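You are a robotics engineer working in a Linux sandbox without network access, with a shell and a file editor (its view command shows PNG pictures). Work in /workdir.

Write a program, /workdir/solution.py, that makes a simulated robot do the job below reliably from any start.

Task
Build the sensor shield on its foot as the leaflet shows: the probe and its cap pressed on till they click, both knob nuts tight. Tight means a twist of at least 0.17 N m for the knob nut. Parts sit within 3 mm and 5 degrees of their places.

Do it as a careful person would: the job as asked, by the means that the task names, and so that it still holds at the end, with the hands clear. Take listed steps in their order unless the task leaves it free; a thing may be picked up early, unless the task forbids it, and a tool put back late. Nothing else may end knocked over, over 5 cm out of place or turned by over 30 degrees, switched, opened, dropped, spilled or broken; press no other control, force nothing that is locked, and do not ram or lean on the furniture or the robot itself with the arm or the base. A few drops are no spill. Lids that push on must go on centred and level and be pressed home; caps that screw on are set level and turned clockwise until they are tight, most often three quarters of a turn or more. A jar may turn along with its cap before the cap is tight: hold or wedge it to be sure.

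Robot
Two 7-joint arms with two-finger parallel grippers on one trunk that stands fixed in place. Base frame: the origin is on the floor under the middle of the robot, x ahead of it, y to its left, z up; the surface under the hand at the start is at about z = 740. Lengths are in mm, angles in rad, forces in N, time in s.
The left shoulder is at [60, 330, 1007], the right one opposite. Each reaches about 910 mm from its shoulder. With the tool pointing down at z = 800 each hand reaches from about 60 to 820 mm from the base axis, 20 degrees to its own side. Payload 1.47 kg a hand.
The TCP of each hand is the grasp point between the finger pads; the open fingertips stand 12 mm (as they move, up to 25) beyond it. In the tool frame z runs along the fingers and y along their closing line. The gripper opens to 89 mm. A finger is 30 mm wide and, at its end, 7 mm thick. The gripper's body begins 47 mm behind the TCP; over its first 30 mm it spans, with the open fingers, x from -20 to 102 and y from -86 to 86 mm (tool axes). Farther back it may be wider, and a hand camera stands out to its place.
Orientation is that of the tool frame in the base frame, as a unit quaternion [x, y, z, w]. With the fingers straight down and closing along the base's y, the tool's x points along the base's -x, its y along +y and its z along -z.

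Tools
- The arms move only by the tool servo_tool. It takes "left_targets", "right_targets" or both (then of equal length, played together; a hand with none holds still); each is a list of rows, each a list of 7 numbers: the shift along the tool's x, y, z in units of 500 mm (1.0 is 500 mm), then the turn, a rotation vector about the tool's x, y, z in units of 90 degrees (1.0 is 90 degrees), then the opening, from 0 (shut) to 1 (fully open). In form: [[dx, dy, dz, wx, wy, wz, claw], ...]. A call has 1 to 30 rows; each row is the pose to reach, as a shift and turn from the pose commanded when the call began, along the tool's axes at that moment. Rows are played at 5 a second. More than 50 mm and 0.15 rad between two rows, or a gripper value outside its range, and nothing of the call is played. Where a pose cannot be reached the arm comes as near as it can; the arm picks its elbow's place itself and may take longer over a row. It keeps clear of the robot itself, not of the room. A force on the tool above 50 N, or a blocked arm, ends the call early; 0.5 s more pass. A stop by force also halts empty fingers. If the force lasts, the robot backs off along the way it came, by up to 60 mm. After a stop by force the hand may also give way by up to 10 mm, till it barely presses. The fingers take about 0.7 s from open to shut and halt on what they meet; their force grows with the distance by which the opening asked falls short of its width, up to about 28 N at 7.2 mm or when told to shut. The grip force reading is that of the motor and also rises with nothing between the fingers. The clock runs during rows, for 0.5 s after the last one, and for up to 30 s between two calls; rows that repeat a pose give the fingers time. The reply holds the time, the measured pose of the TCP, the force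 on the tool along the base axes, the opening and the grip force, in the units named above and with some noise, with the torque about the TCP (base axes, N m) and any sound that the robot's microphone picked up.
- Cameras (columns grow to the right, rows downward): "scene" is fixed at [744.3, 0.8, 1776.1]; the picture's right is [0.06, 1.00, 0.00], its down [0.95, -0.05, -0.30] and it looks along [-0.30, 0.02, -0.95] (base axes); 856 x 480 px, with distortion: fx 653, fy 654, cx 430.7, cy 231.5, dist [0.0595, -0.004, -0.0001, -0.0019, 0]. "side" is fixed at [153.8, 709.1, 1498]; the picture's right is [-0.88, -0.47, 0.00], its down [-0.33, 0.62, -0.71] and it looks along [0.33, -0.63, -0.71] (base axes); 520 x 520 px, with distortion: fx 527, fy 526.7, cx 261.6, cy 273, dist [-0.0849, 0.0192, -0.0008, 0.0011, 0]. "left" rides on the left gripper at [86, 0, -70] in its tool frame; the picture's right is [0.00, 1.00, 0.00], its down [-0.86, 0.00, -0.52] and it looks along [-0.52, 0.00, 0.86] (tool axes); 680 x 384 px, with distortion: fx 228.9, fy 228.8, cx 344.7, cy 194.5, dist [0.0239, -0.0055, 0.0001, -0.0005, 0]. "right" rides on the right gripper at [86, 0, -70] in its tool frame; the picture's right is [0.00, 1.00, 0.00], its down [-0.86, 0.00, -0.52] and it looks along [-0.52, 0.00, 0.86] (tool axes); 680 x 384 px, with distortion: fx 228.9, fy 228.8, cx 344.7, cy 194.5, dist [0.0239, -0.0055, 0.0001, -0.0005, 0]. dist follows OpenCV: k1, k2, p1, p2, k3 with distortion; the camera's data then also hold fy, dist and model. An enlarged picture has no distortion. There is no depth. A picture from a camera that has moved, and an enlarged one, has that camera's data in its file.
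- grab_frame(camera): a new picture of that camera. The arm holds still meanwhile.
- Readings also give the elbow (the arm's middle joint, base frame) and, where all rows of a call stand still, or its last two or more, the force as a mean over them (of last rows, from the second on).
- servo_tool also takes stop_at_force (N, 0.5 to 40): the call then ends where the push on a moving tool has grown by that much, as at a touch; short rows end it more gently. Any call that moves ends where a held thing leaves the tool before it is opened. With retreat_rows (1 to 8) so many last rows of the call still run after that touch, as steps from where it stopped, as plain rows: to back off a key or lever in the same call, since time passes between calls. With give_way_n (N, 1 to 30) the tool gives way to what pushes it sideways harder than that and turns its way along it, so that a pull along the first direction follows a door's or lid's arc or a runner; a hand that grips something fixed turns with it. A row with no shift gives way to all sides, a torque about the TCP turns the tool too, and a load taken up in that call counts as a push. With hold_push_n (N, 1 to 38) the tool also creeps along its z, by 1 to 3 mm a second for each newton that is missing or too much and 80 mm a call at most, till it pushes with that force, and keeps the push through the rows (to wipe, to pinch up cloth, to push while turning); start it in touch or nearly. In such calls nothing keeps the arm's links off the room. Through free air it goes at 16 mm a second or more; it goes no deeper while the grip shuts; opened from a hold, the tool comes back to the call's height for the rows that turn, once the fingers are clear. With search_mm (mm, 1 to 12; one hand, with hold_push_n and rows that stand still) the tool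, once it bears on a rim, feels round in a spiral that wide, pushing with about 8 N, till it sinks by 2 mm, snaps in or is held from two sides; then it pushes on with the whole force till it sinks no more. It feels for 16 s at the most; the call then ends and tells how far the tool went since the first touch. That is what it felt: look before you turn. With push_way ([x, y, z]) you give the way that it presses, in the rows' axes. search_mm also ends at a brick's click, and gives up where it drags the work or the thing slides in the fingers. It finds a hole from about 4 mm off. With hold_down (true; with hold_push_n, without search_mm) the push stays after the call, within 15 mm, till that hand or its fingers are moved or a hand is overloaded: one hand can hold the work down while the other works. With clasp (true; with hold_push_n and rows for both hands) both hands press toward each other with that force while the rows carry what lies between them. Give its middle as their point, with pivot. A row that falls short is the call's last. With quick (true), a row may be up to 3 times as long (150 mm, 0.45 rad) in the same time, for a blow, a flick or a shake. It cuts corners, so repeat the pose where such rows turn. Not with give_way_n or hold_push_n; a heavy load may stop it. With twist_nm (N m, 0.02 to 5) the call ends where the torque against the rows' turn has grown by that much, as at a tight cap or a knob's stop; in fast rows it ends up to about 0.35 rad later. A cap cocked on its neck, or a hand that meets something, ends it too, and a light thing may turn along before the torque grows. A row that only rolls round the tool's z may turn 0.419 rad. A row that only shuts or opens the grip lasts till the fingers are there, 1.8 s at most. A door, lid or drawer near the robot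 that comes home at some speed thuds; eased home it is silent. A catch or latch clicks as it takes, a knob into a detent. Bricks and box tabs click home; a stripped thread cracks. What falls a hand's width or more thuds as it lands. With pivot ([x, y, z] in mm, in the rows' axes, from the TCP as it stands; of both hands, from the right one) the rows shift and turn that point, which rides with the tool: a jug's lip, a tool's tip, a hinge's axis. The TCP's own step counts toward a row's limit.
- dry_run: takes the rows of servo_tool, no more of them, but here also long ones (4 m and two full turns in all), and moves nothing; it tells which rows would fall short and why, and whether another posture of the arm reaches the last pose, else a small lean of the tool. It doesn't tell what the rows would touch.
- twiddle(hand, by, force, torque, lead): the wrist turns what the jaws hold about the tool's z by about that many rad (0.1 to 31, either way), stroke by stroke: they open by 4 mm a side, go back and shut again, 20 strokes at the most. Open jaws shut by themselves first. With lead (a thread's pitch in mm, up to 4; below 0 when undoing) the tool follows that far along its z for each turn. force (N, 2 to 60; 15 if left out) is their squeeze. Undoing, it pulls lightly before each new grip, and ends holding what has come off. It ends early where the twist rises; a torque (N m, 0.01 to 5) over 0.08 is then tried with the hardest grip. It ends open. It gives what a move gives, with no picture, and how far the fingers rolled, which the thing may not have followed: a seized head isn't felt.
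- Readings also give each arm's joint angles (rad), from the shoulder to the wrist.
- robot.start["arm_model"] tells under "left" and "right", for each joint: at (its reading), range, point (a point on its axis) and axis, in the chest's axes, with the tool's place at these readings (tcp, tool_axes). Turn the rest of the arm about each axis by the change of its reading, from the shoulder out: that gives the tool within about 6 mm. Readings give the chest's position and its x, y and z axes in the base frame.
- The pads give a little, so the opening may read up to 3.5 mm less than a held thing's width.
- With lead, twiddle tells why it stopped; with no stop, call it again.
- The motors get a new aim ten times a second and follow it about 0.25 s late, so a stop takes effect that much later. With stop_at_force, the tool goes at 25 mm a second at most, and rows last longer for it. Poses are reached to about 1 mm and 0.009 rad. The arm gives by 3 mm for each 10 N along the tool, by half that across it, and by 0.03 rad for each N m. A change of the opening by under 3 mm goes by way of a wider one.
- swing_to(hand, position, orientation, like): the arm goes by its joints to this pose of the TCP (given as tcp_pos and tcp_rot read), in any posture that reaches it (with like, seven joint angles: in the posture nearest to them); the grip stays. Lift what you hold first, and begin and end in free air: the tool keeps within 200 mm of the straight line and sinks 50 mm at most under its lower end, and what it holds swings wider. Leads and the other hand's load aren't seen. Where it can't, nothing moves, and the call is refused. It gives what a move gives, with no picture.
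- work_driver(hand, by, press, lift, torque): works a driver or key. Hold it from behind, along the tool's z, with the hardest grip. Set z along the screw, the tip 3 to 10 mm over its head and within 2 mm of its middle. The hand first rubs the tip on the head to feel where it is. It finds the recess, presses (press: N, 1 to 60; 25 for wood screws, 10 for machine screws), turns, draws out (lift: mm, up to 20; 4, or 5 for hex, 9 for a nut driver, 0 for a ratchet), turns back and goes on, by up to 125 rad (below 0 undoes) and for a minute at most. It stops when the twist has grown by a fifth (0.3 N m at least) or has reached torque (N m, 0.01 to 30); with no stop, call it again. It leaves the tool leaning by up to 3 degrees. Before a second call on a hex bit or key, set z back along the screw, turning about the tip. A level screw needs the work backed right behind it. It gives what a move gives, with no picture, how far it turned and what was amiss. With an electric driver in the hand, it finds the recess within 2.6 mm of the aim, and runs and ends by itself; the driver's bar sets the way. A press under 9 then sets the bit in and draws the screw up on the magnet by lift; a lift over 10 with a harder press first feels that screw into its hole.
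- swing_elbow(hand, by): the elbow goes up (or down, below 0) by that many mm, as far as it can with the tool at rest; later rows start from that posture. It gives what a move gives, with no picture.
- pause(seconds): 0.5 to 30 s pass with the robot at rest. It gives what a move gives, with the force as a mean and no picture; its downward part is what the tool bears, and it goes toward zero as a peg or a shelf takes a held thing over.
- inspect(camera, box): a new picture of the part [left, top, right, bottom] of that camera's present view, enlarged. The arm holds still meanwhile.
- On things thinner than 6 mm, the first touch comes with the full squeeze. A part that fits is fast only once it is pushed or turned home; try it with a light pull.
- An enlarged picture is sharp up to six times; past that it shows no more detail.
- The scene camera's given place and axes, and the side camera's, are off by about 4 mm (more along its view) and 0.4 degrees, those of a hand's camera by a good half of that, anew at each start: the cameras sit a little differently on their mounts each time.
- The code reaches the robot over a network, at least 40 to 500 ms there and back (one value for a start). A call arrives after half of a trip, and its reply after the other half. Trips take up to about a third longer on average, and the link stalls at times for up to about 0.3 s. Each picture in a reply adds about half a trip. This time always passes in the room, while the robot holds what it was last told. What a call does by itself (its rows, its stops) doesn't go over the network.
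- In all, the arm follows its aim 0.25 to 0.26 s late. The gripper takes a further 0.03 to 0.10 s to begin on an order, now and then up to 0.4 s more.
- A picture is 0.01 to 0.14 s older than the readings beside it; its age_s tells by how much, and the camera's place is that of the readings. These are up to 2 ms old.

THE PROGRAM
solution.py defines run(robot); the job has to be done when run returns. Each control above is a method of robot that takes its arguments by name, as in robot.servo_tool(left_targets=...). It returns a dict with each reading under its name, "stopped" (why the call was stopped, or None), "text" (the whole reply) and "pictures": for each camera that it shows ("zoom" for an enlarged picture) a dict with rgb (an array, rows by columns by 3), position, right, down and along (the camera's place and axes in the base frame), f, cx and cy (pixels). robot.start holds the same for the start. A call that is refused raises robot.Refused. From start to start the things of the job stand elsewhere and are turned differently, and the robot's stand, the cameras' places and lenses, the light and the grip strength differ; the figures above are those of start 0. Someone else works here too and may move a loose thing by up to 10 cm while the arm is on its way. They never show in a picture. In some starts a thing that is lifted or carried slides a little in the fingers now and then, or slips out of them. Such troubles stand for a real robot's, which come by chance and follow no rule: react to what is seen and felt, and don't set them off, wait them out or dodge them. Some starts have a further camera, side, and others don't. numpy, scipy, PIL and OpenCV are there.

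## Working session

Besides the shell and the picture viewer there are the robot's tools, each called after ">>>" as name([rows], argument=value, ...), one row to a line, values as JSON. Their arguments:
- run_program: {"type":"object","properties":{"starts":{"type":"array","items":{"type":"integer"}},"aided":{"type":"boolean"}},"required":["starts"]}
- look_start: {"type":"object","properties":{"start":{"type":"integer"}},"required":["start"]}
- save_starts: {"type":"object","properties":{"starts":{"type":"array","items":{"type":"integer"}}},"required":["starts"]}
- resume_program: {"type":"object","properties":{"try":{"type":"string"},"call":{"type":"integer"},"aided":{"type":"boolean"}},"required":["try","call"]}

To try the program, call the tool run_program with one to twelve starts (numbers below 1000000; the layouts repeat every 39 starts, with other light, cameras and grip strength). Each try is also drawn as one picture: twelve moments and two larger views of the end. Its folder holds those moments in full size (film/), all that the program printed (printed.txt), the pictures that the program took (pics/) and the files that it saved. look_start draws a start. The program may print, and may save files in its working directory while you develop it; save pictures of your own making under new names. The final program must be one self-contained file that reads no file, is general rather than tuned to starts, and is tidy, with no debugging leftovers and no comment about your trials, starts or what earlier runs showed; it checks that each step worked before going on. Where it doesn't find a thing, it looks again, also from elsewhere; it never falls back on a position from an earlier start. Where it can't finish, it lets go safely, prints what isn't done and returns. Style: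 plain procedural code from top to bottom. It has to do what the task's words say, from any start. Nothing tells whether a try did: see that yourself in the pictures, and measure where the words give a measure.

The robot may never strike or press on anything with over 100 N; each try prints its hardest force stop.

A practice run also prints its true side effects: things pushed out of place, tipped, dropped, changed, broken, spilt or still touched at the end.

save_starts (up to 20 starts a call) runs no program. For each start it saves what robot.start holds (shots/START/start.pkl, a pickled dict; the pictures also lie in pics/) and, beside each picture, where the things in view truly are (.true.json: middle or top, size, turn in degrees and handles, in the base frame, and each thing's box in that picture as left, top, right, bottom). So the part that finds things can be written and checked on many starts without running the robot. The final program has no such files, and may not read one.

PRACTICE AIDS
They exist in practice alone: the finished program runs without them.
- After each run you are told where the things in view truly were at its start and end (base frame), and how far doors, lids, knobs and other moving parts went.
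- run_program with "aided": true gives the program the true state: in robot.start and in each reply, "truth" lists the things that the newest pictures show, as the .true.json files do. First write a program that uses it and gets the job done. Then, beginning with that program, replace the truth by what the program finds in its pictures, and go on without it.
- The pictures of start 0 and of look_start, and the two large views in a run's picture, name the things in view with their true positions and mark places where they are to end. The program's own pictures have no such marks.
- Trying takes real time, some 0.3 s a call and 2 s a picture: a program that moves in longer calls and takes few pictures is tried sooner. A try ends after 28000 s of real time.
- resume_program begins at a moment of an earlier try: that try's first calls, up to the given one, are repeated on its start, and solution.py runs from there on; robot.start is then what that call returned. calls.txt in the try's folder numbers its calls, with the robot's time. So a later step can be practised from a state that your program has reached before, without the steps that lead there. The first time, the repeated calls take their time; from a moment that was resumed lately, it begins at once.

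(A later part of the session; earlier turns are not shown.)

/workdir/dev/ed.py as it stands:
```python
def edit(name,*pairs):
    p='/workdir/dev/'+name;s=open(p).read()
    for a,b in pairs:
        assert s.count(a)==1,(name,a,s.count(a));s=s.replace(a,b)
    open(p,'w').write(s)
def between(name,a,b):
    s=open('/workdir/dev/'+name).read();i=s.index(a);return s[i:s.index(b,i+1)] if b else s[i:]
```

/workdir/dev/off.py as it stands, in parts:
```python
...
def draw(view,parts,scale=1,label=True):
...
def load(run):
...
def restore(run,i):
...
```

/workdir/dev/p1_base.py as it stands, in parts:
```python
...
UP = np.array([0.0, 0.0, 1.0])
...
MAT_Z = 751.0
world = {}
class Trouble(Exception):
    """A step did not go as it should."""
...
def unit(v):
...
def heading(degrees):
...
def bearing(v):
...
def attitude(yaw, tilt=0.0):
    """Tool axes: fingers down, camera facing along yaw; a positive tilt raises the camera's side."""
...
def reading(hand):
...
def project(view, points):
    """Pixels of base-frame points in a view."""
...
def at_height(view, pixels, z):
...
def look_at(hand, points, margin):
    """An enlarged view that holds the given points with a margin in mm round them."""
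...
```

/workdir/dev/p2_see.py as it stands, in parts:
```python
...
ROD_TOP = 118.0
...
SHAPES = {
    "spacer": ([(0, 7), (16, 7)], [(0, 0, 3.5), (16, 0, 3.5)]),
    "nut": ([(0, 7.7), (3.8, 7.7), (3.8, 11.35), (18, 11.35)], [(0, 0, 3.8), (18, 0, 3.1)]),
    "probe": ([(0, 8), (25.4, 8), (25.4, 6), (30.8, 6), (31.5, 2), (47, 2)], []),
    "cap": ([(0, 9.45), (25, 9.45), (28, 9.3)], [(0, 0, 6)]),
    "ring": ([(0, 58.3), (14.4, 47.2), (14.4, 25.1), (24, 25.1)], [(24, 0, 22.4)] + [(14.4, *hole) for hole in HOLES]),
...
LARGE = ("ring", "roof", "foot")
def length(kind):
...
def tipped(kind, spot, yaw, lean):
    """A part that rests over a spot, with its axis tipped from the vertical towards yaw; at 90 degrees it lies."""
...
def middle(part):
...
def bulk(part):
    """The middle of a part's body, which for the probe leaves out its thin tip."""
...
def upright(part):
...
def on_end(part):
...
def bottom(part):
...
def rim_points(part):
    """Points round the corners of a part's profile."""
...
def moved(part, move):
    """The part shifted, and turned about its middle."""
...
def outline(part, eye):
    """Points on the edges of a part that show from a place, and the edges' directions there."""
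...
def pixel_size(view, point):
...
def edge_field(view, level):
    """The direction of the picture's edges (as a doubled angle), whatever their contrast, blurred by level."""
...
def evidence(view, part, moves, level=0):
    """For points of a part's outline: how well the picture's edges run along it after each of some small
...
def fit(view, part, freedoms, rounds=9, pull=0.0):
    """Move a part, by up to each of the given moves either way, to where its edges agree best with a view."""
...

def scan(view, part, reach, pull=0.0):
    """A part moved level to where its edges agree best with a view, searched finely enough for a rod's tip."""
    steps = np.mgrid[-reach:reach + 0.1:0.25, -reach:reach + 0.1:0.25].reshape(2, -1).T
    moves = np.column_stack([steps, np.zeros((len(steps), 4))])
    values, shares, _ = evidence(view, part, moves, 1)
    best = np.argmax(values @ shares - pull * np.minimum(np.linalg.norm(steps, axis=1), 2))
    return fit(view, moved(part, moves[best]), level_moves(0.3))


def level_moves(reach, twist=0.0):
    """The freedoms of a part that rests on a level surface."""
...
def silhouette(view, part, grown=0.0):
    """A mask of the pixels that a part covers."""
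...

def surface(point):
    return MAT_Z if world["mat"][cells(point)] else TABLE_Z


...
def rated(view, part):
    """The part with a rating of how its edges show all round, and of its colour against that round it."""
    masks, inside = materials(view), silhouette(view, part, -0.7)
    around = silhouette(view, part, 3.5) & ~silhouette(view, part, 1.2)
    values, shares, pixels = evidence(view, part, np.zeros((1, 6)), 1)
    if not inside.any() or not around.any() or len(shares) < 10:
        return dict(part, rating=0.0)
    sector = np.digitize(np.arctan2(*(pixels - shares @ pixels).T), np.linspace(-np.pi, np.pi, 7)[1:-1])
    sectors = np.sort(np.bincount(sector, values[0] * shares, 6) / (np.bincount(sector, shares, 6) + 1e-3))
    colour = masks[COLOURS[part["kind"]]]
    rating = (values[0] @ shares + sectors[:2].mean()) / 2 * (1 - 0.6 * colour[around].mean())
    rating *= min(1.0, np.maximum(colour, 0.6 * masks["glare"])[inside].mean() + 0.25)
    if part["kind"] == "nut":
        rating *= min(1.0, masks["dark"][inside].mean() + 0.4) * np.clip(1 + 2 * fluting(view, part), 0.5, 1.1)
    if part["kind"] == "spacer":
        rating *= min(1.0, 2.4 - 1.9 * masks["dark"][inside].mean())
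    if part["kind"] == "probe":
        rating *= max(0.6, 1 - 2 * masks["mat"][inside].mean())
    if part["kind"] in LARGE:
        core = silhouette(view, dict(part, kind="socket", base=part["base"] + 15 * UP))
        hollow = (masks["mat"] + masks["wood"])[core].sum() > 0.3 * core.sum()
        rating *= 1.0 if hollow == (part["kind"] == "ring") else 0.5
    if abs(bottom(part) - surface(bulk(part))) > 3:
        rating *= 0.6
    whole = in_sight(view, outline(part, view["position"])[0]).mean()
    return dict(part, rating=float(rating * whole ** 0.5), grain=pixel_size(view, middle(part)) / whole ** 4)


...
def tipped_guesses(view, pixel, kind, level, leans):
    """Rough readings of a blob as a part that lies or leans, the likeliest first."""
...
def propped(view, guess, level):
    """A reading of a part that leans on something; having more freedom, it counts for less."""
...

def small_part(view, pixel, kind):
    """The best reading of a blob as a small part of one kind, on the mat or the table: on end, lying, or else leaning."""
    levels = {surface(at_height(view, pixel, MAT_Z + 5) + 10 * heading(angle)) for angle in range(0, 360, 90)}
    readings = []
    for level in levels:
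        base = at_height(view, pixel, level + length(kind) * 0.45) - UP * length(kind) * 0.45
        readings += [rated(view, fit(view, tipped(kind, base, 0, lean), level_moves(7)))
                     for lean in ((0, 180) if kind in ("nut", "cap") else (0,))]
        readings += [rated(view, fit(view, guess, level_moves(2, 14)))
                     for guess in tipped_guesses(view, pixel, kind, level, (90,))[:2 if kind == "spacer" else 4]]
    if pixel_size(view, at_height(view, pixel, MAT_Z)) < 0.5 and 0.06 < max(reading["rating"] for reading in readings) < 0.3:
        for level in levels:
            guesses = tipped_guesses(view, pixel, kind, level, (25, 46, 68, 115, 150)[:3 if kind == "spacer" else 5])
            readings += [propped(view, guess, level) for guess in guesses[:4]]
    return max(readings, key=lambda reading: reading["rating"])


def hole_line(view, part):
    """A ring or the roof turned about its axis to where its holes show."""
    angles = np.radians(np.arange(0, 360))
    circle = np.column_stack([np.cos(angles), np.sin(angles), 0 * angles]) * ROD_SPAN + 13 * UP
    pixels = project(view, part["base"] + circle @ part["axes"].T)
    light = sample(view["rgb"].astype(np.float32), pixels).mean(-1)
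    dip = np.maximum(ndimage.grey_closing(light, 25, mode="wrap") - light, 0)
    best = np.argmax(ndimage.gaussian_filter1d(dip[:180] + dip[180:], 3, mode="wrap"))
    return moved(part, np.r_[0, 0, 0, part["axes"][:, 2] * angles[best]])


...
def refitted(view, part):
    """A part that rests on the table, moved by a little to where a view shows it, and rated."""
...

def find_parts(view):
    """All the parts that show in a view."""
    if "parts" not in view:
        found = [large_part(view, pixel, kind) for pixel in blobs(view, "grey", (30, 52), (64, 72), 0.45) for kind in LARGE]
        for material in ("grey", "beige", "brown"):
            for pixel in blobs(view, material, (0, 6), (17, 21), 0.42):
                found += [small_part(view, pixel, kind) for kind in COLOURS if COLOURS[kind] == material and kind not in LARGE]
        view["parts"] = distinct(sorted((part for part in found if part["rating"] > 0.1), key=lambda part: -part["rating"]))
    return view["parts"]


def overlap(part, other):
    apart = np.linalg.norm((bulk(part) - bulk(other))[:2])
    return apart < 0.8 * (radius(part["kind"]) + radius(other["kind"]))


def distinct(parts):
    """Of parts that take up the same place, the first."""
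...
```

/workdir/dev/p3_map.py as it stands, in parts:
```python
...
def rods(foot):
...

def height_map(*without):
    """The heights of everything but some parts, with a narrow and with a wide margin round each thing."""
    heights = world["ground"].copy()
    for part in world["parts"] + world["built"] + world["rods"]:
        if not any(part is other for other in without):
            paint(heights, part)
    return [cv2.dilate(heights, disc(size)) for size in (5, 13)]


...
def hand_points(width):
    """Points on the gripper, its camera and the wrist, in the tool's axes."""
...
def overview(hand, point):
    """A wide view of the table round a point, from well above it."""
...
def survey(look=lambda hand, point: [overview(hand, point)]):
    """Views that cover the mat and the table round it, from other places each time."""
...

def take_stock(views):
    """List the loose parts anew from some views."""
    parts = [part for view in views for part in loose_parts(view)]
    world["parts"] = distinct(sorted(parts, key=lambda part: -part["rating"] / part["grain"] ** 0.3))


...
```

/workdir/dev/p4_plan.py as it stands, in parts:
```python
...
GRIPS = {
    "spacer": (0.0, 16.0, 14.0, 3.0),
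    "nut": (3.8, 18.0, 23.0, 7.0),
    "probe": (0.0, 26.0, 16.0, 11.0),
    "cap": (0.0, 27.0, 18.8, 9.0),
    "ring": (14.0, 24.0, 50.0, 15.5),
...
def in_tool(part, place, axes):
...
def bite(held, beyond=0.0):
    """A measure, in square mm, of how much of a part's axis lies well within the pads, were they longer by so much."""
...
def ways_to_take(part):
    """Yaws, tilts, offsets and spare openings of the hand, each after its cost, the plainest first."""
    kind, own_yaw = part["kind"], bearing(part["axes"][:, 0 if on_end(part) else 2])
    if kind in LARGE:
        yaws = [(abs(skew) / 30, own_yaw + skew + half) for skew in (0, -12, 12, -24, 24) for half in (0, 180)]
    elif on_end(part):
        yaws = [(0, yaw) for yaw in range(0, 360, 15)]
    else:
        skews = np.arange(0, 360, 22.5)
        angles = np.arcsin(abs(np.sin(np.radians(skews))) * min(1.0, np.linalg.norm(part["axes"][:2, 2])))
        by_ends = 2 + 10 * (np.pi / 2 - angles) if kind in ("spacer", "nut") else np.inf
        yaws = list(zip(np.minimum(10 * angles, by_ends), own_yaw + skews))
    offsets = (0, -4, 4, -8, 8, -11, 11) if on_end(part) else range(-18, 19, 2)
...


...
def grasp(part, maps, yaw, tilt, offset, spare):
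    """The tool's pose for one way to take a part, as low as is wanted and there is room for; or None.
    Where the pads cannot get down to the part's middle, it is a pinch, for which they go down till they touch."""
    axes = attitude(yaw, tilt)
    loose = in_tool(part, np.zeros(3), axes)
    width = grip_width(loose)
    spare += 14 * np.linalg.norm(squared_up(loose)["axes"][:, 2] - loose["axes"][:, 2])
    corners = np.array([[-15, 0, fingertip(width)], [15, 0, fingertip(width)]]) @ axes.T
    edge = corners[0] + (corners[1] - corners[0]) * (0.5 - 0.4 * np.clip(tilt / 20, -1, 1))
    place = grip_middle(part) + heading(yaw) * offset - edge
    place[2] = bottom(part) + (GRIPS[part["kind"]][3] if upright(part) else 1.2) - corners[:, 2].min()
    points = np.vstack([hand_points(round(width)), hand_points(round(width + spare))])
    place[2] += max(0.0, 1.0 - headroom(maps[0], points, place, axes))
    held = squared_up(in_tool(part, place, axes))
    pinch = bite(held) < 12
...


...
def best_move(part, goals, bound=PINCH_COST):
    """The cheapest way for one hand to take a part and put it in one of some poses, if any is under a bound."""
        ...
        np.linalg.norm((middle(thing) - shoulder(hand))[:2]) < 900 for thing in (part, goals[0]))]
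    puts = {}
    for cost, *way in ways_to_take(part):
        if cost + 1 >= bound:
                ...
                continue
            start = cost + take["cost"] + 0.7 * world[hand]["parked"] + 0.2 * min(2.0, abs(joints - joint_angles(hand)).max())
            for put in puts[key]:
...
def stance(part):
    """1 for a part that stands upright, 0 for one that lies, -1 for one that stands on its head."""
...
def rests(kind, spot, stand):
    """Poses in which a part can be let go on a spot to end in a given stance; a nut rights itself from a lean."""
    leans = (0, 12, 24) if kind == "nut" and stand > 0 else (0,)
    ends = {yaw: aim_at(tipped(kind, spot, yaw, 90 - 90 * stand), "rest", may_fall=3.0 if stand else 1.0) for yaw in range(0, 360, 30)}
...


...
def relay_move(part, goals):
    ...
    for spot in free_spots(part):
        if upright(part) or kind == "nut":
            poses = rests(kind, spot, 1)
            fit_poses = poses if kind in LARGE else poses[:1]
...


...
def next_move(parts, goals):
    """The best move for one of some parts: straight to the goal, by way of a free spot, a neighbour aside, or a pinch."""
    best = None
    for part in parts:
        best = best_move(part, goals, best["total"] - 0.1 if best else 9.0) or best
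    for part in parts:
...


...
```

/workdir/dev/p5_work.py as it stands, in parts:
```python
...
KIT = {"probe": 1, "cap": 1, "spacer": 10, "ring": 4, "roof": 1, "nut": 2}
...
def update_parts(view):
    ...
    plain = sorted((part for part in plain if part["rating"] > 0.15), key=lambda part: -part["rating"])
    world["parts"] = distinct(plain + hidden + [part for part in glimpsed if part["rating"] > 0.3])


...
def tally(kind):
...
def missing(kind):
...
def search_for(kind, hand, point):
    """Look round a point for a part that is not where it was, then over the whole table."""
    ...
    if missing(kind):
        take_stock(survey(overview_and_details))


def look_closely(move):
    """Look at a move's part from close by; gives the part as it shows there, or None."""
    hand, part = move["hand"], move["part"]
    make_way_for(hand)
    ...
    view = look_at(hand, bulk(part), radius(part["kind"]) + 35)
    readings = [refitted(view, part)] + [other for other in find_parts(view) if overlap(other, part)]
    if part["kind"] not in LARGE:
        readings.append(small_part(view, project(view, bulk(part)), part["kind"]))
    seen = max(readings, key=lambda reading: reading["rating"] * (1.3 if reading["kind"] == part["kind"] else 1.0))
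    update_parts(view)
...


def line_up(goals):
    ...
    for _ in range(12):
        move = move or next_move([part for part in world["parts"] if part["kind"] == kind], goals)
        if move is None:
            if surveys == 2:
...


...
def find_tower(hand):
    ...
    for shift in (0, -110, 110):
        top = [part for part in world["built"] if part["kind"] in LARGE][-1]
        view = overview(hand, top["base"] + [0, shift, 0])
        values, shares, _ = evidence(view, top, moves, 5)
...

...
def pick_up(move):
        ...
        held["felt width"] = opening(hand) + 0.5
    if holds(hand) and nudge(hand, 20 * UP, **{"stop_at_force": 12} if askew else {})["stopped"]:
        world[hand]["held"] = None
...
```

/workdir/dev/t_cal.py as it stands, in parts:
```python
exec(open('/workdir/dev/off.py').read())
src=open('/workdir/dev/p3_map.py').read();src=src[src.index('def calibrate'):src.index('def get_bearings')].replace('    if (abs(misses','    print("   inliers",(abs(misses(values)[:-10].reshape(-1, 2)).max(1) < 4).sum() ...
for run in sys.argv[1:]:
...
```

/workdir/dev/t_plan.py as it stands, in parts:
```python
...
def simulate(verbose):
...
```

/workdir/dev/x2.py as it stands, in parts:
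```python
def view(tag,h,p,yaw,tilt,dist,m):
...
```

View /workdir/m.png

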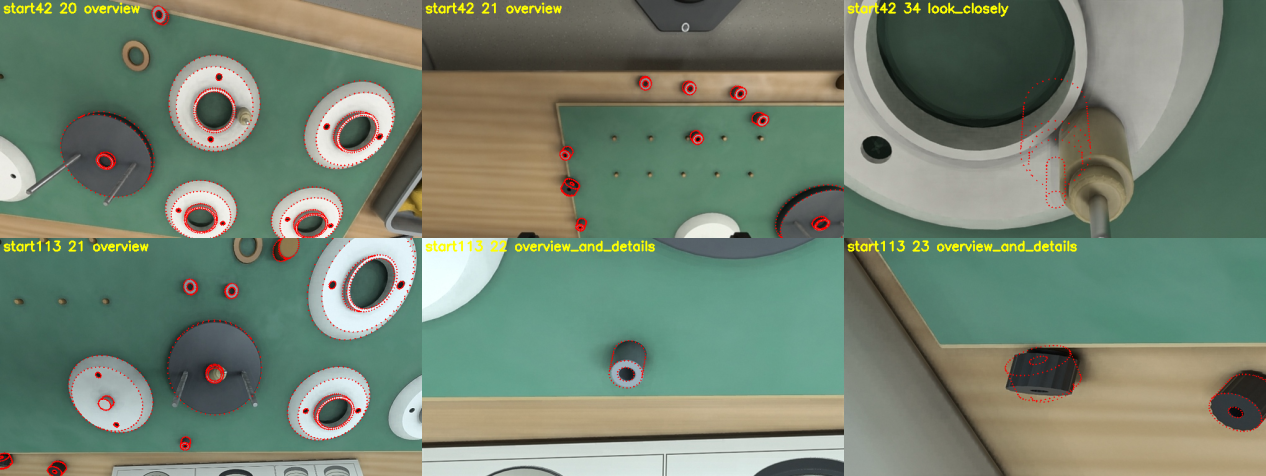

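```bash
cd /workdir; cat > dev/t21.py <<'E'
exec(open('/workdir/dev/off.py').read())
restore('runs/026_start41',18)
for lean in (180,0):
    part=dict(tipped('nut',np.array([455,-45,751.]),0,lean),rating=.45);world['parts']=[part];world['failed']=[]
    maps=height_map(part)
    for yaw in (0,90,180,270):
      for tilt in (-45,-30,30,45,60):
        tk=grasp(part,maps,yaw,tilt,0,10)
        axes=attitude(yaw,tilt)
        print(lean,yaw,tilt,tk and (round(bite(tk['held'])),tk['place'].round(),middle(tk['held']).round(1)))
E
python dev/t21.py; diff <(sed -n '/^def grasp/,/^def lookout/p' bak/p4_plan.py) <(sed -n '/^def grasp/,/^def lookout/p' dev/p4_plan.py)
```

```text
180 0 -45 (24, array([446., -45., 781.]), array([ 8. ,  0. , 21.1]))
180 0 -30 (36, array([453., -45., 781.]), array([ 8.9,  0. , 19.6]))
180 0 30 None
180 0 45 None
180 0 60 None
180 90 -45 None
180 90 -30 (36, array([455., -47., 781.]), array([ 8.9,  0. , 19.6]))
180 90 30 (36, array([455., -43., 781.]), array([-8.9,  0. , 19.6]))
180 90 45 None
180 90 60 None
180 180 -45 None
180 180 -30 None
180 180 30 (36, array([453., -45., 781.]), array([-8.9,  0. , 19.6]))
180 180 45 (24, array([446., -45., 781.]), array([-8. ,  0. , 21.1]))
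180 180 60 None
180 270 -45 None
180 270 -30 (36, array([455., -43., 781.]), array([ 8.9, -0. , 19.6]))
180 270 30 (36, array([455., -47., 781.]), array([-8.9, -0. , 19.6]))
180 270 45 (24, array([455., -54., 781.]), array([-8. , -0. , 21.1]))
180 270 60 None
0 0 -45 (13, array([446., -45., 786.]), array([12.1,  0. , 25.2]))
0 0 -30 (25, array([453., -45., 787.]), array([11.8,  0. , 24.7]))
0 0 30 None
0 0 45 None
0 0 60 None
0 90 -45 None
0 90 -30 (25, array([455., -47., 787.]), array([11.8,  0. , 24.7]))
0 90 30 (25, array([455., -43., 787.]), array([-11.8,   0. ,  24.7]))
0 90 45 None
0 90 60 None
0 180 -45 None
0 180 -30 None
0 180 30 (25, array([453., -45., 787.]), array([-11.8,   0. ,  24.7]))
0 180 45 (13, array([446., -45., 786.]), array([-12.1,  -0. ,  25.2]))
0 180 60 None
0 270 -45 None
0 270 -30 (25, array([455., -43., 787.]), array([11.8,  0. , 24.7]))
0 270 30 (25, array([455., -47., 787.]), array([-11.8,   0. ,  24.7]))
0 270 45 (13, array([455., -54., 786.]), array([-12.1,   0. ,  25.2]))
0 270 60 None
21c21
<     return dict(take, cost=cost + misgivings(take))
---
>     return dict(take, cost=cost + misgivings(place, axes, 20))
```

```bash
cd /workdir; cat > /tmp/e.py <<'E'
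exec(open('/workdir/dev/ed.py').read())
edit('p4_plan.py',
('''    axes = attitude(yaw, tilt)
    loose = in_tool(part, np.zeros(3), axes)
''','''    axes = attitude(yaw, tilt)
    if on_end(part) and part["kind"] not in LARGE:
        part = moved(part, np.r_[0, 0, 0, np.radians(yaw + 180 * (tilt >= 0) - bearing(part["axes"][:, 0])) * part["axes"][2, 2] * part["axes"][:, 2]])
    loose = in_tool(part, np.zeros(3), axes)
'''),
('''a nut rights itself from a lean."""
    leans = (0, 12, 24) if kind == "nut" and stand > 0 else (0,)''','''a nut settles from a lean."""
    leans = (0, 12, 24) if kind == "nut" and stand >= 0 else (0,)'''))
E
python /tmp/e.py; grep -n '\["part"\]' dev/p[45]*.py | cut -c1-170; cat dev/t_plan.py
```

```text
dev/p4_plan.py:114:    axes, target = take["axes"], middle(take["part"]) + 8 * UP
dev/p4_plan.py:115:    place = target - axes[:, 2] * (70 + 0.5 * radius(take["part"]["kind"]) + length(take["part"]["kind"]) / 2)
dev/p5_work.py:54:    hand, part = move["hand"], move["part"]
dev/p5_work.py:91:        if part is None and missing(last["part"]["kind"]):
dev/p5_work.py:92:            search_for(last["part"]["kind"], last["hand"], middle(last["part"]))
dev/p5_work.py:236:    hand, part, place, axes = move["hand"], move["part"], move["place"], move["axes"]
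dev/p5_work.py:517:            search_for(move["part"]["kind"], move["hand"], where)
exec(open('/workdir/dev/off.py').read())
def P(p): return f"{p['kind']}{'' if upright(p) else 'L%.0f'%bearing(p['axes'][:,2])} {middle(p)[:2].round()}"
def simulate(verbose):
    world['failed']=[];bad=[];nrel=0;worst=0
    for name,goals in steps(world['built'][0]):
        for hop in range(5):
            t=time.time();c=[p for p in world['parts'] if p['kind']==goals[0]['kind']];m=next_move(c,goals)
            if not m:
                bad.append((name,[P(p) for p in c]));world['parts']=[p for p in world['parts'] if not c or p is not c[0]];world['built'].append(goals[0]);break
            pa=m['put axes'];worst=max(worst,m['total'])
            if verbose or m['total']>6 or m['goal']['how']=='rest':
                print(f"  {name}: {P(m['part'])} {m['hand']} take {bearing(np.cross(m['axes'][:,1],UP)):.0f}/{np.degrees(np.arctan2(m['axes'][2,0],-m['axes'][2,2])):.0f}{' PINCH'*m['pinch']} lean {m['goal'].get('lean')} bite {bite(m['held']):.0f} -> {m['goal']['how']} {P(m['goal'])} yaw {bearing(np.cross(pa[:,1],UP)):.0f} tilt {np.degrees(np.arctan2(pa[2,0],-pa[2,2])):.0f} short {m['put place'][2]-tool_pose(m['held'],m['goal'])[0][2]:.0f} cost {m['total']:.1f} {time.time()-t:.1f}s")
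            world['parts']=[p for p in world['parts'] if p is not m['part']]
            h=m['hand'];world[h+'_joint angles']=m[h];world[h]['parked']=False;world[HANDS[1-HANDS.index(h)]]['parked']=True
            if m['goal']['how']=='rest': world['parts'].append(m['goal']['end']);nrel+=1
            else: world['built'].append(m['goal']);break
    return bad,nrel
if __name__=='__main__':
  for run in sys.argv[2:]:
    V=load(run);sv=[v for v in V if v['tag']=='overview'][:6];world['built']=world['built'][:1];map_ground(sv);take_stock(sv)
    t=time.time();print(run,len(world['parts']));print(simulate(int(sys.argv[1])),f'{time.time()-t:.0f}s')
```

```bash
cd /workdir; sed -i "s/if p is not m\['part'\]\]/if not overlap(p,m['part'])]/" dev/t_plan.py; cat > dev/t21.py <<'E'
import sys
src=open('/workdir/dev/t_plan.py').read().split("if __name__")[0];exec(src)
_steps=steps
rng=np.random.default_rng(int(sys.argv[1]))
for run,spot,kind,lean,idx in (('runs/026_start76',[657,-267.6,740],'nut',180,18),('runs/026_start41',[532,-430,740],'nut',180,18),('runs/026_start50',[480,-214,751],'nut',180,18),('runs/026_start46',[336,-31,740],'nut',180,18),('runs/026_start46',[430,100,751],'cap',180,1),('runs/026_start60',[400,-130,751],'cap',90,1),('runs/026_start60',[400,-130,751],'probe',90,0))[int(sys.argv[1])::2]:
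    restore(run,idx);print(run,kind)
    part=dict(tipped(kind,np.array(spot,float),37,lean),rating=.45);world['parts']=[p for p in world['parts'] if p['kind']!=kind and not overlap(p,part)]+[part]
    steps=lambda foot:_steps(foot)[idx:idx+1]
    print(simulate(1))
E
python dev/t21.py 0 > /tmp/a0 2>&1 & python dev/t21.py 1 > /tmp/a1 2>&1; wait; cat /tmp/a0 /tmp/a1 | cut -c1-190
```

```text
runs/026_start76 nut
  a knob nut: nutL37 [ 657. -268.] right take -45/-10 lean 24 bite 35 -> rest nutL120 [605.   5.] yaw -60 tilt 56 short 0 cost 6.2 102.6s
  a knob nut: nutL120 [605.   5.] right take -60/0 lean 24 bite 65 -> rest nut [605.   5.] yaw -90 tilt 66 short 0 cost 3.9 4.3s
  a knob nut: nut [605.   5.] left take 30/0 lean None bite 41 -> screw nut [630. 135.] yaw 60 tilt 0 short 0 cost 2.6 0.9s
([], 2)
runs/026_start50 nut
  a knob nut: nutL37 [ 480. -214.] right take 30/-10 lean 12 bite 35 -> rest nutL-60 [ 505. -100.] yaw 120 tilt 68 short 1 cost 5.3 98.2s
  a knob nut: nutL-60 [ 505. -100.] right take 120/0 lean 24 bite 65 -> rest nut [ 505. -100.] yaw 120 tilt 66 short 0 cost 3.9 4.1s
  a knob nut: nut [ 505. -100.] right take 45/0 lean None bite 41 -> screw nut [629. -68.] yaw 60 tilt 0 short 0 cost 2.0 0.5s
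([], 2)
runs/026_start46 cap
  the cap: capL37 [430. 100.] right take -30/60 lean 0 bite 61 -> rest capL-30 [401.  99.] yaw -30 tilt -30 short 1 cost 5.5 19.3s
  the cap: capL-30 [401. 100.] right take 150/0 lean None bite 100 -> press cap [530. 169.] yaw -165 tilt 90 short 0 cost 3.4 0.6s
([], 1)
runs/026_start60 probe
  the probe: probeL37 [ 408. -124.] right take -120/0 lean 0 bite 120 -> rest probeL60 [350. -91.] yaw -119 tilt 0 short 0 cost 6.4 20.0s
  the probe: probeL60 [350. -91.] left take -120/-10 lean None bite 53 -> press probe [479. -30.] yaw -165 tilt 80 short 0 cost 5.9 1.1s
([], 1)
runs/026_start41 nut
  a knob nut: nutL37 [ 532. -430.] right take 75/-10 lean 12 bite 35 -> rest nutL-60 [455. -45.] yaw 120 tilt 68 short 1 cost 5.3 98.7s
  a knob nut: nutL-60 [455. -45.] right take 120/0 lean 24 bite 65 -> rest nut [455. -45.] yaw 120 tilt 66 short 0 cost 3.9 4.0s
  a knob nut: nut [455. -45.] right take 60/0 lean None bite 41 -> screw nut [583. -17.] yaw 60 tilt 0 short 0 cost 2.0 0.5s
([], 2)
runs/026_start46 nut
  a knob nut: nutL37 [336. -31.] left take 0/-10 lean 12 bite 33 -> rest nutL60 [500. -30.] yaw -120 tilt 68 short 0 cost 7.8 97.6s
  a knob nut: nutL60 [500. -30.] left take -120/0 lean 24 bite 65 -> rest nut [500. -30.] yaw -120 tilt 66 short 0 cost 3.8 4.2s
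  a knob nut: nut [500. -30.] left take -135/0 lean None bite 41 -> screw nut [529. 132.] yaw -120 tilt 0 short 0 cost 2.0 0.5s
([], 2)
runs/026_start60 cap
  the cap: capL37 [ 401. -129.] left take 37/20 lean 0 bite 34 -> rest capL30 [ 346. -100.] yaw 30 tilt 20 short 0 cost 6.1 18.9s
  the cap: capL30 [ 346. -100.] left take -150/-10 lean None bite 92 -> press cap [479. -30.] yaw 180 tilt 80 short 0 cost 4.3 0.9s
([], 1)
```

```bash
cd /workdir; for f in runs/02[056]_*/o.txt; do awk -v f=${f:5:12} '/^line_up/{k=$6} /^pick_up/{t=$2} /left the tool|has left the fingers/{if(t!=p){print f,k,t,$0; p=t}}' $f; done | sed 's/F \[.*//' | cut -c1-140; grep -h -m1 take_stock runs/026_start{39,60,76}/o.txt | grep -o 'r[io][no][gf] [^|]*' | tr '\n' ' '; grep -h 'look_closely.*-> ring' runs/026_*/o.txt | awk '{print $(NF-1)}' | sort | tr '\n' ' '
```

```text
020_start12/ nutL-122 t943    > swing<swing<cross_over [948.9, 560] [ 476.2 -235.2  870.8] 
020_start26/ probe t132    > swing<swing<cross_over [135.9, 54] [508.5   1.3 903.3] 
020_start26/ spacer t475    > swing<swing<cross_over [479.4, 309] [580.9  55.9 917. ] 
020_start26/ spacer t720    > glide<put<do_step [723.0, 503] [533.6  12.  919.9] 
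020_start30/ nutL-79 t907    > swing<swing<cross_over [909.4, 615] [ 542.8 -322.2  890.6] 
020_start8/o ring t620    > travel<look_at_rods<check_foot [621.1, 360] [584.6 237.  809.9] 
025_start52/ probe t128    > swing<swing<cross_over [131.6, 57] [516.1  18.7 930.9] 
025_start54/ spacerL0 t697    > swing<swing<cross_over [701.6, 465] [429.5 -53.  903.8] 
026_start113 probe t135  TROUBLE in press_on [141.7, 59] the probe has left the fingers
026_start39/ spacer t606    > swing<swing<cross_over [610.1, 363] [ 490.  -154.7  902.4] 
026_start42/ probe t155    > swing<swing<cross_over [159.7, 59] [467.1 259.4 915.4] 
026_start53/ ring t370    > swing<swing<cross_over [373.0, 219] [634.4 118.4 967.6] 
ring [436.1 234.6 763. ] 0.46  ring [585.5 384.6 763. ] 0.47  ring [585.9 235.3 763. ] 0.45  ring [435.9 384.9 763. ] 0.45  roof [ 581.2 -100.6  763.8] 0.47  ring [534.1 135.1 763. ] 0.48  ring [534.1 285.3 763. ] 0.48  ring [377.2 112.  763. ] 0.48  ring [384.4 285.3 763. ] 0.45  roof [ 519.7 -171.7  763.8] 0.51  ring [684.9 336.4 763. ] 0.50  ring [534.7 485.9 763. ] 0.48  ring [684.7 486.5 763. ] 0.48  ring [534.5 337.4 763. ] 0.44  roof [680.9   0.8 763.8] 0.50  0.35 0.43 0.46 0.47 0.47 0.48 0.48 0.48 0.48 0.49 0.49 0.49 0.49 0.49 0.49 0.50 0.50 0.50 0.50 0.50 0.50 0.50 0.51 0.51 0.51 0.51 0.51 0.51 0.51 0.51 0.52 0.52 0.52 0.52 0.52 0.53 0.53 0.54 0.54 0.54 0.56 0.57 0.58 
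```

```bash
cd /workdir; cat > /tmp/e.py <<'E'
exec(open('/workdir/dev/ed.py').read())
edit('p2_see.py',
('''def scan(view, part, reach, pull=0.0):
    """A part moved level to where its edges agree best with a view, searched finely enough for a rod's tip."""
    steps = np.mgrid[-reach:reach + 0.1:0.25, -reach:reach + 0.1:0.25].reshape(2, -1).T
    moves = np.column_stack([steps, np.zeros((len(steps), 4))])
    values, shares, _ = evidence(view, part, moves, 1)
    best = np.argmax(values @ shares - pull * np.minimum(np.linalg.norm(steps, axis=1), 2))
    return fit(view, moved(part, moves[best]), level_moves(0.3))
''','''def scan(view, part, reach, pull=0.0, step=0.25, level=1):
    """A part moved level, over a whole grid of steps, to where its edges agree best with a view."""
    steps = np.mgrid[-reach:reach + 0.1:step, -reach:reach + 0.1:step].reshape(2, -1).T
    moves = np.column_stack([steps, np.zeros((len(steps), 4))])
    values, shares, _ = evidence(view, part, moves, level)
    best = np.argmax(values @ shares - pull * np.minimum(np.linalg.norm(steps, axis=1), 2))
    return fit(view, moved(part, moves[best]), level_moves(1.2 * step), 9 if step < 1 else 1)
'''),
('''def surface(point):
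    return MAT_Z''','''def surface(point, holder=None):
    """The level on which a thing rests at a point: the flat top of a given large part, the mat, or the table."""
    if holder:
        height, across = SHAPES[holder["kind"]][0][1]
        if 22 * (holder["kind"] == "ring") <= np.linalg.norm((point - holder["base"])[:2]) < across:
            return holder["base"][2] + height
    return MAT_Z'''),
('''    rating = (values[0] @ shares + sectors[:2].mean()) / 2 * (1 - 0.6 * colour[around].mean())
''','''    rating = (values[0] @ shares + sectors[:2].mean()) / 2 * (1 - 0.6 * colour[around].mean() * ("holder" not in view))
'''),
('''    if part["kind"] in LARGE:
        core =''','''    if part["kind"] in LARGE and "holder" not in view:
        core ='''),
('''    if abs(bottom(part) - surface(bulk(part))) > 3:
''','''    if abs(bottom(part) - surface(bulk(part))) > 3 and "holder" not in view:
'''),
('''on the mat or the table: on end, lying, or else leaning."""
    levels = {surface(at_height(view, pixel, MAT_Z + 5) + 10 * heading(angle)) for angle in range(0, 360, 90)}
''','''on end, lying, or else leaning."""
    holder = view.get("holder")
    spot = at_height(view, pixel, holder["base"][2] + 20 if holder else MAT_Z + 5)
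    levels = {surface(spot + 10 * heading(angle), holder) for angle in range(0, 360, 90)}
'''),
('''    if pixel_size(view, at_height(view, pixel, MAT_Z)) < 0.5 and 0.06 < max(reading["rating"] for reading in readings) < 0.3:''',
 '''    if pixel_size(view, spot) < 0.5 and 0.06 < max(reading["rating"] for reading in readings) < 0.3 + 0.1 * bool(holder):'''),
('''def find_parts(view):''','''def tilted(view, part):
    """A reading of a ring or the roof that may be propped up in any way; having more freedom, it counts for less."""
    depth = np.r_[9 * unit(middle(part) - view["position"]), 0, 0, 0]
    freedoms = np.array(level_moves(4) + [depth, [0, 0, 0, 0.14, 0, 0], [0, 0, 0, 0, 0.14, 0]])
    part = hole_line(view, fit(view, fit(view, part, freedoms, 3), freedoms / 2))
    part = rated(dict(view, holder=None), fit(view, part, freedoms / 4))
    return dict(part, rating=0.85 * part["rating"])


def find_parts(view):'''),
('''def overlap(part, other):
    apart =''','''def overlap(part, other):
    """Whether two parts take up the same place; one that has fallen on a large part does not take up that part's."""
    for upper, lower in ((part, other), (other, part)):
        if "holder" in upper and lower["kind"] in LARGE and (upper["kind"] not in LARGE or lower["rating"] > 0.3):
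            return np.linalg.norm(bulk(upper) - bulk(lower)) < 10 and upper["kind"] == lower["kind"]
    apart ='''))
edit('p4_plan.py',
('''    if kind in LARGE:
        yaws = [''','''    if kind in LARGE:
        own_yaw = bearing(part["axes"][:, 0 if part["axes"][2, 2] > 0.997 else 2])
        yaws = ['''),
('''    points = np.vstack([hand_points(round(width)), hand_points(round(width + spare))])
    place[2] += max(0.0, 1.0''','''    if part["kind"] in LARGE:
        tips = place + np.vstack([corners + side * (width / 2 + 5) * axes[:, 1] for side in (1, -1)])
        place[2] += (GRIPS[part["kind"]][3] - (tips - part["base"]) @ part["axes"][:, 2]).max() / part["axes"][2, 2]
    points = np.vstack([hand_points(round(width)), hand_points(round(width + spare))])
    place[2] += max(0.0, 1.0'''),
('''        if upright(part) or kind == "nut":
''','''        if upright(part) or kind == "nut" and stance(part) == 0:
'''),
('''    puts = {}
''','''    puts, carry = {}, np.linalg.norm(middle(part) - middle(goals[0])) / 400
'''),
('''start = cost + take["cost"] + 0.7''','''start = cost + take["cost"] + carry + 0.7'''))
E
python /tmp/e.py; python - <<'E'
import re
s=open('/workdir/dev/p2_see.py').read();i=s.index('def small_part');print(s[i:i+300])
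E
```

```text
def small_part(view, pixel, kind):
    """The best reading of a blob as a small part of one kind, on end, lying, or else leaning."""
    holder = view.get("holder")
    spot = at_height(view, pixel, holder["base"][2] + 20 if holder else MAT_Z + 5)
    levels = {surface(spot + 10 * heading(angle), ho
```

```bash
cd /workdir; cat > /tmp/e.py <<'E'
exec(open('/workdir/dev/ed.py').read())
edit('p4_plan.py',
('''    puts, carry = {}, np.linalg.norm(middle(part) - middle(goals[0])) / 400
''','''    puts = {}
'''),('take["cost"] + carry + 0.7','take["cost"] + 0.7'),
('''    best = None
    for part in parts:
        best = best_move(part, goals, best["total"] - 0.1 if''','''    best, parts = None, sorted(parts, key=lambda part: np.linalg.norm(middle(part) - middle(goals[0])))
    for part in parts:
        best = best_move(part, goals, best["total"] - 0.6 if'''))
edit('p2_see.py',
(' * ("holder" not in view))',' * (not part.get("stray")))'),
('''    if part["kind"] in LARGE and "holder" not in view:''','''    if part["kind"] in LARGE and not part.get("stray"):'''),
('> 3 and "holder" not in view:','> 3 and not part.get("stray"):'),
(between('p2_see.py','def small_part','def hole_line'),'''def small_part(view, pixel, kind, holder=None):
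    """The best reading of a blob as a small part of one kind: on end, lying, or else leaning.
    With a holder, it is a stray: a part that has fallen on or against that large one."""
    def read(guess, freedoms):
        return rated(view, fit(view, dict(guess, stray=bool(holder)), freedoms))

    spot = at_height(view, pixel, holder["base"][2] + 20 if holder else MAT_Z + 5)
    levels = {surface(spot + 10 * heading(angle), holder) for angle in range(0, 360, 90)}
    readings = []
    for level in levels:
        base = at_height(view, pixel, level + length(kind) * 0.45) - UP * length(kind) * 0.45
        readings += [read(tipped(kind, base, 0, lean), level_moves(7)) for lean in ((0, 180) if kind in ("nut", "cap") else (0,))]
        readings += [read(guess, level_moves(2, 14))
                     for guess in tipped_guesses(view, pixel, kind, level, (90,))[:2 if kind == "spacer" else 4]]
    if pixel_size(view, spot) < 0.5 and 0.06 < max(reading["rating"] for reading in readings) < (0.45 if holder else 0.3):
        for level in levels:
            guesses = tipped_guesses(view, pixel, kind, level, (20, 46, 68, 115, 150)[:3 if kind == "spacer" else 5])
            readings += [propped(view, dict(guess, stray=bool(holder)), level) for guess in guesses[:4]]
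    return max(readings, key=lambda reading: reading["rating"])


'''),
('''    part = rated(dict(view, holder=None), fit(view, part, freedoms / 4))''','''    part = rated(view, fit(view, dict(part, stray=True), freedoms / 4))'''),
('''one that has fallen on a large part does not take up that part's."""''','''a stray does not take up that of the large part under it."""'''),
('''        if "holder" in upper and lower''','''        if upper.get("stray") and lower'''))
edit('p5_work.py',
('''    world["parts"] = distinct(plain + hidden +''','''    world["parts"] = distinct(strays() + plain + hidden +'''),
('''def look_closely(move):''','''def holders(point):
    """The large parts that something may have fallen on, the nearest to a point first."""
    parts = [tower_top()] + [part for part in world["parts"] if part["kind"] in LARGE and not part.get("stray")]
    return sorted(parts, key=lambda part: np.linalg.norm((part["base"] - point)[:2]))


def unexplained(view):
    """A view with those edges blanked out that the large parts, the rods and what is on the foot account for."""
    known = np.zeros(view["rgb"].shape[:2], np.uint8)
    for part in holders(view["position"]):
        seen = fit(view, part, level_moves(1.5))
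        points, along = outline(seen, view["position"])
        strokes = np.clip(project(view, points[:, None] + along[:, None] * [[-3.3], [3.3]]), -3000, 3000).round().astype(np.int32)
        if seen["score"] > 0.3:
            cv2.polylines(known, strokes, False, 1, int(np.clip(2.2 / pixel_size(view, middle(part)), 3, 20)))
    for part in world["built"] + [dict(rod, kind="stem") for rod in world["rods"]]:
        if part["kind"] not in LARGE and rim_points(part)[:, 2].max() > tower_top()["base"][2] + 16:
            known[silhouette(view, part, 0.8)] = 1
    return dict(view, picture=dict(view["picture"], edges={0: edge_field(view, 0) * (known == 0)[..., None]}))


def stray_on(view, holder, kind):
    """The best reading of a part that has fallen on or against a large one."""
    view = unexplained(view)
    if kind in LARGE:
        top = MAT_Z + ROD_TOP if holder is tower_top() else holder["base"][2] + 20
        levels, leans, reach, step, blur = np.arange(MAT_Z, top, 16), (0, 15, 30, 45), 100, 4.0, 6
    else:
        levels, leans, reach, step, blur = [surface(holder["base"] + 35 * heading(0), holder)], (0, 25, 55, 90, 180), 66, 1.5, 4
    guesses = [scan(view, tipped(kind, holder["base"] * [1, 1, 0] + level * UP, yaw, lean), reach, 0.0, step, blur)
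               for level in levels for lean in leans for yaw in range(0, 360 if lean % 180 else 1, 45 if kind in LARGE else 30)]
    guesses.sort(key=lambda guess: -guess["score"])
    if kind in LARGE:
        readings = [tilted(view, guess) for guess in guesses[:5]]
    else:
        readings = [small_part(view, project(view, bulk(guess)), kind, holder) for guess in distinct(guesses)[:4]]
    return max(readings, key=lambda reading: reading["rating"])


def search_strays(goal, point):
    """Look for a missing part on each large one, from two sides; one that has slid down the rods to its goal counts as built."""
    for shift, holder in itertools.product((-35, 45), holders(point)):
        hand = "right" if holder["base"][1] < 0 else "left"
        view = overview(hand, holder["base"] + shift * heading(60))
        part = stray_on(view if goal["kind"] in LARGE else look_at(hand, middle(holder), 72), holder, goal["kind"])
        if part["rating"] > 0.24:
            if goal["how"] == "thread" and on_end(part) and np.linalg.norm(middle(part) - middle(goal)) < 5:
                world["built"].append(goal)
            else:
                world["parts"] = distinct([part] + world["parts"])
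            return


def look_closely(move):'''),
('''    readings = [refitted(view, part)] + [other for other in find_parts(view) if overlap(other, part)]
    if part["kind"] not in LARGE:
        readings.append(small_part(view, project(view, bulk(part)), part["kind"]))
''','''    holder = holders(bulk(part))[0] if part.get("stray") else None
    clean = unexplained(view) if holder else view
    readings = [refitted(clean, part)] + [other for other in find_parts(view) if overlap(other, part) and not holder]
    if part["kind"] in LARGE:
        readings.append(tilted(clean, readings[0]))
    else:
        readings.append(small_part(clean, project(view, bulk(part)), part["kind"], holder))
'''),
('''        move = move or next_move([part for part in world["parts"] if part["kind"] == kind], goals)
''','''        urgent = [part for part in strays() if sum(np.linalg.norm(place - bulk(part)) < 45 for place, _ in world["failed"]) < 4]
        for parts in (urgent, world["parts"]):
            move = move or next_move([part for part in parts if part["kind"] == kind], goals)
'''),
('''        top = [part for part in world["built"] if part["kind"] in LARGE][-1]
''','''        top = tower_top()
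'''),
('''**{"stop_at_force": 12} if askew else {})''','''**{"stop_at_force": 12} if askew or part.get("stray") else {})'''),
('''        take_stock(survey(overview_and_details))
        if tally(goal["kind"]) > KIT[goal["kind"]]:
            world["built"].pop()
            raise Trouble(f"the {goal['kind']} has fallen off")
        world["unseen"].append(goal["kind"])
''','''        goal, count = world["built"].pop(), len(world["built"])
        take_stock(survey(overview_and_details))
        if missing(goal["kind"]) and goal["how"] != "press":
            search_strays(goal, goal["base"])
        if missing(goal["kind"]):
            world["built"].append(goal)
            world["unseen"].append(goal["kind"])
        if len(world["built"]) == count:
            raise Trouble(f"the {goal['kind']} has fallen off")
'''),
('''            search_for(move["part"]["kind"], move["hand"], where)
''','''            search_for(move["part"]["kind"], move["hand"], where)
            if missing(goals[0]["kind"]):
                search_strays(steps(world["built"][0])[index][1][0], where)
'''))
edit('p3_map.py',
('''def take_stock(views):
    """List the loose parts anew from some views."""''','''def strays():
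    return [part for part in world["parts"] if part.get("stray")]


def take_stock(views):
    """List the loose parts anew from some views, which do not show the strays."""'''),
('distinct(sorted(parts, key=lambda part: -part["rating"] / ','distinct(strays() + sorted(parts, key=lambda part: -part["rating"] / '),
('''def height_map(*without):''','''def tower_top():
    """The uppermost large part on the foot, or the foot."""
    return [part for part in world["built"] if part["kind"] in LARGE][-1]


def height_map(*without):'''))
E
python /tmp/e.py; cat > dev/t22.py <<'E'
exec(open('/workdir/dev/off.py').read())
ims=[]
def P(p): return f"{p['kind']} {middle(p).round(1)} lean {np.degrees(np.arccos(p['axes'][2,2].clip(-1,1))):.0f} to {bearing(p['axes'][:,2]):.0f} rating {p['rating']:.2f}"
for a in sys.argv[1:]:
    run,i,kinds,xy=a.split(':');V=load('runs/'+run);v=V[int(i)];world['parts']=v['known'];world['built']=v['built'];world['rods']=rods(v['built'][0])
    h=holders(np.r_[eval(xy),0])[0]
    for kind in kinds.split(','):
        t=time.time();p=stray_on(v,h,kind);print(run,i,P(p),f'{time.time()-t:.0f}s px {pixel_size(v,middle(p)):.2f}')
        im=draw(v,[p],1,True);e=np.linalg.norm(edge_field(unexplained(v),0),axis=-1);ims+=[im,cv2.cvtColor((255*e).clip(0,255).astype(np.uint8),cv2.COLOR_GRAY2BGR)][:2 if kind==kinds.split(',')[0] else 1]
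ims=[cv2.resize(i,(510,288),interpolation=cv2.INTER_AREA) for i in ims];ims+=[ims[0]*0]*(-len(ims)%3)
cv2.imwrite('m.png',np.vstack([np.hstack(ims[i:i+3]) for i in range(0,len(ims),3)]))
E
python dev/t22.py 026_start42:20:probe,spacer:440,253 026_start42:34:probe,spacer:440,253 026_start113:21:probe,ring:530,70
```

```text
026_start42 20 probe [440.7 292.2 774.5] lean 0 to 0 rating 0.15 4s px 0.76
026_start42 20 spacer [447.1 231.3 758. ] lean 90 to 15 rating 0.15 2s px 0.79
026_start42 34 probe [466.9  46.9 774.5] lean 0 to 0 rating 0.00 0s px 0.09
026_start42 34 spacer [471.   38.7 759. ] lean 0 to 0 rating 0.00 0s px 0.09
026_start113 21 probe [528.8  79.1 775. ] lean 90 to 88 rating 0.04 4s px 0.78
026_start113 21 ring [642.4 -44.9 805.5] lean 55 to -0 rating 0.11 11s px 0.86
```

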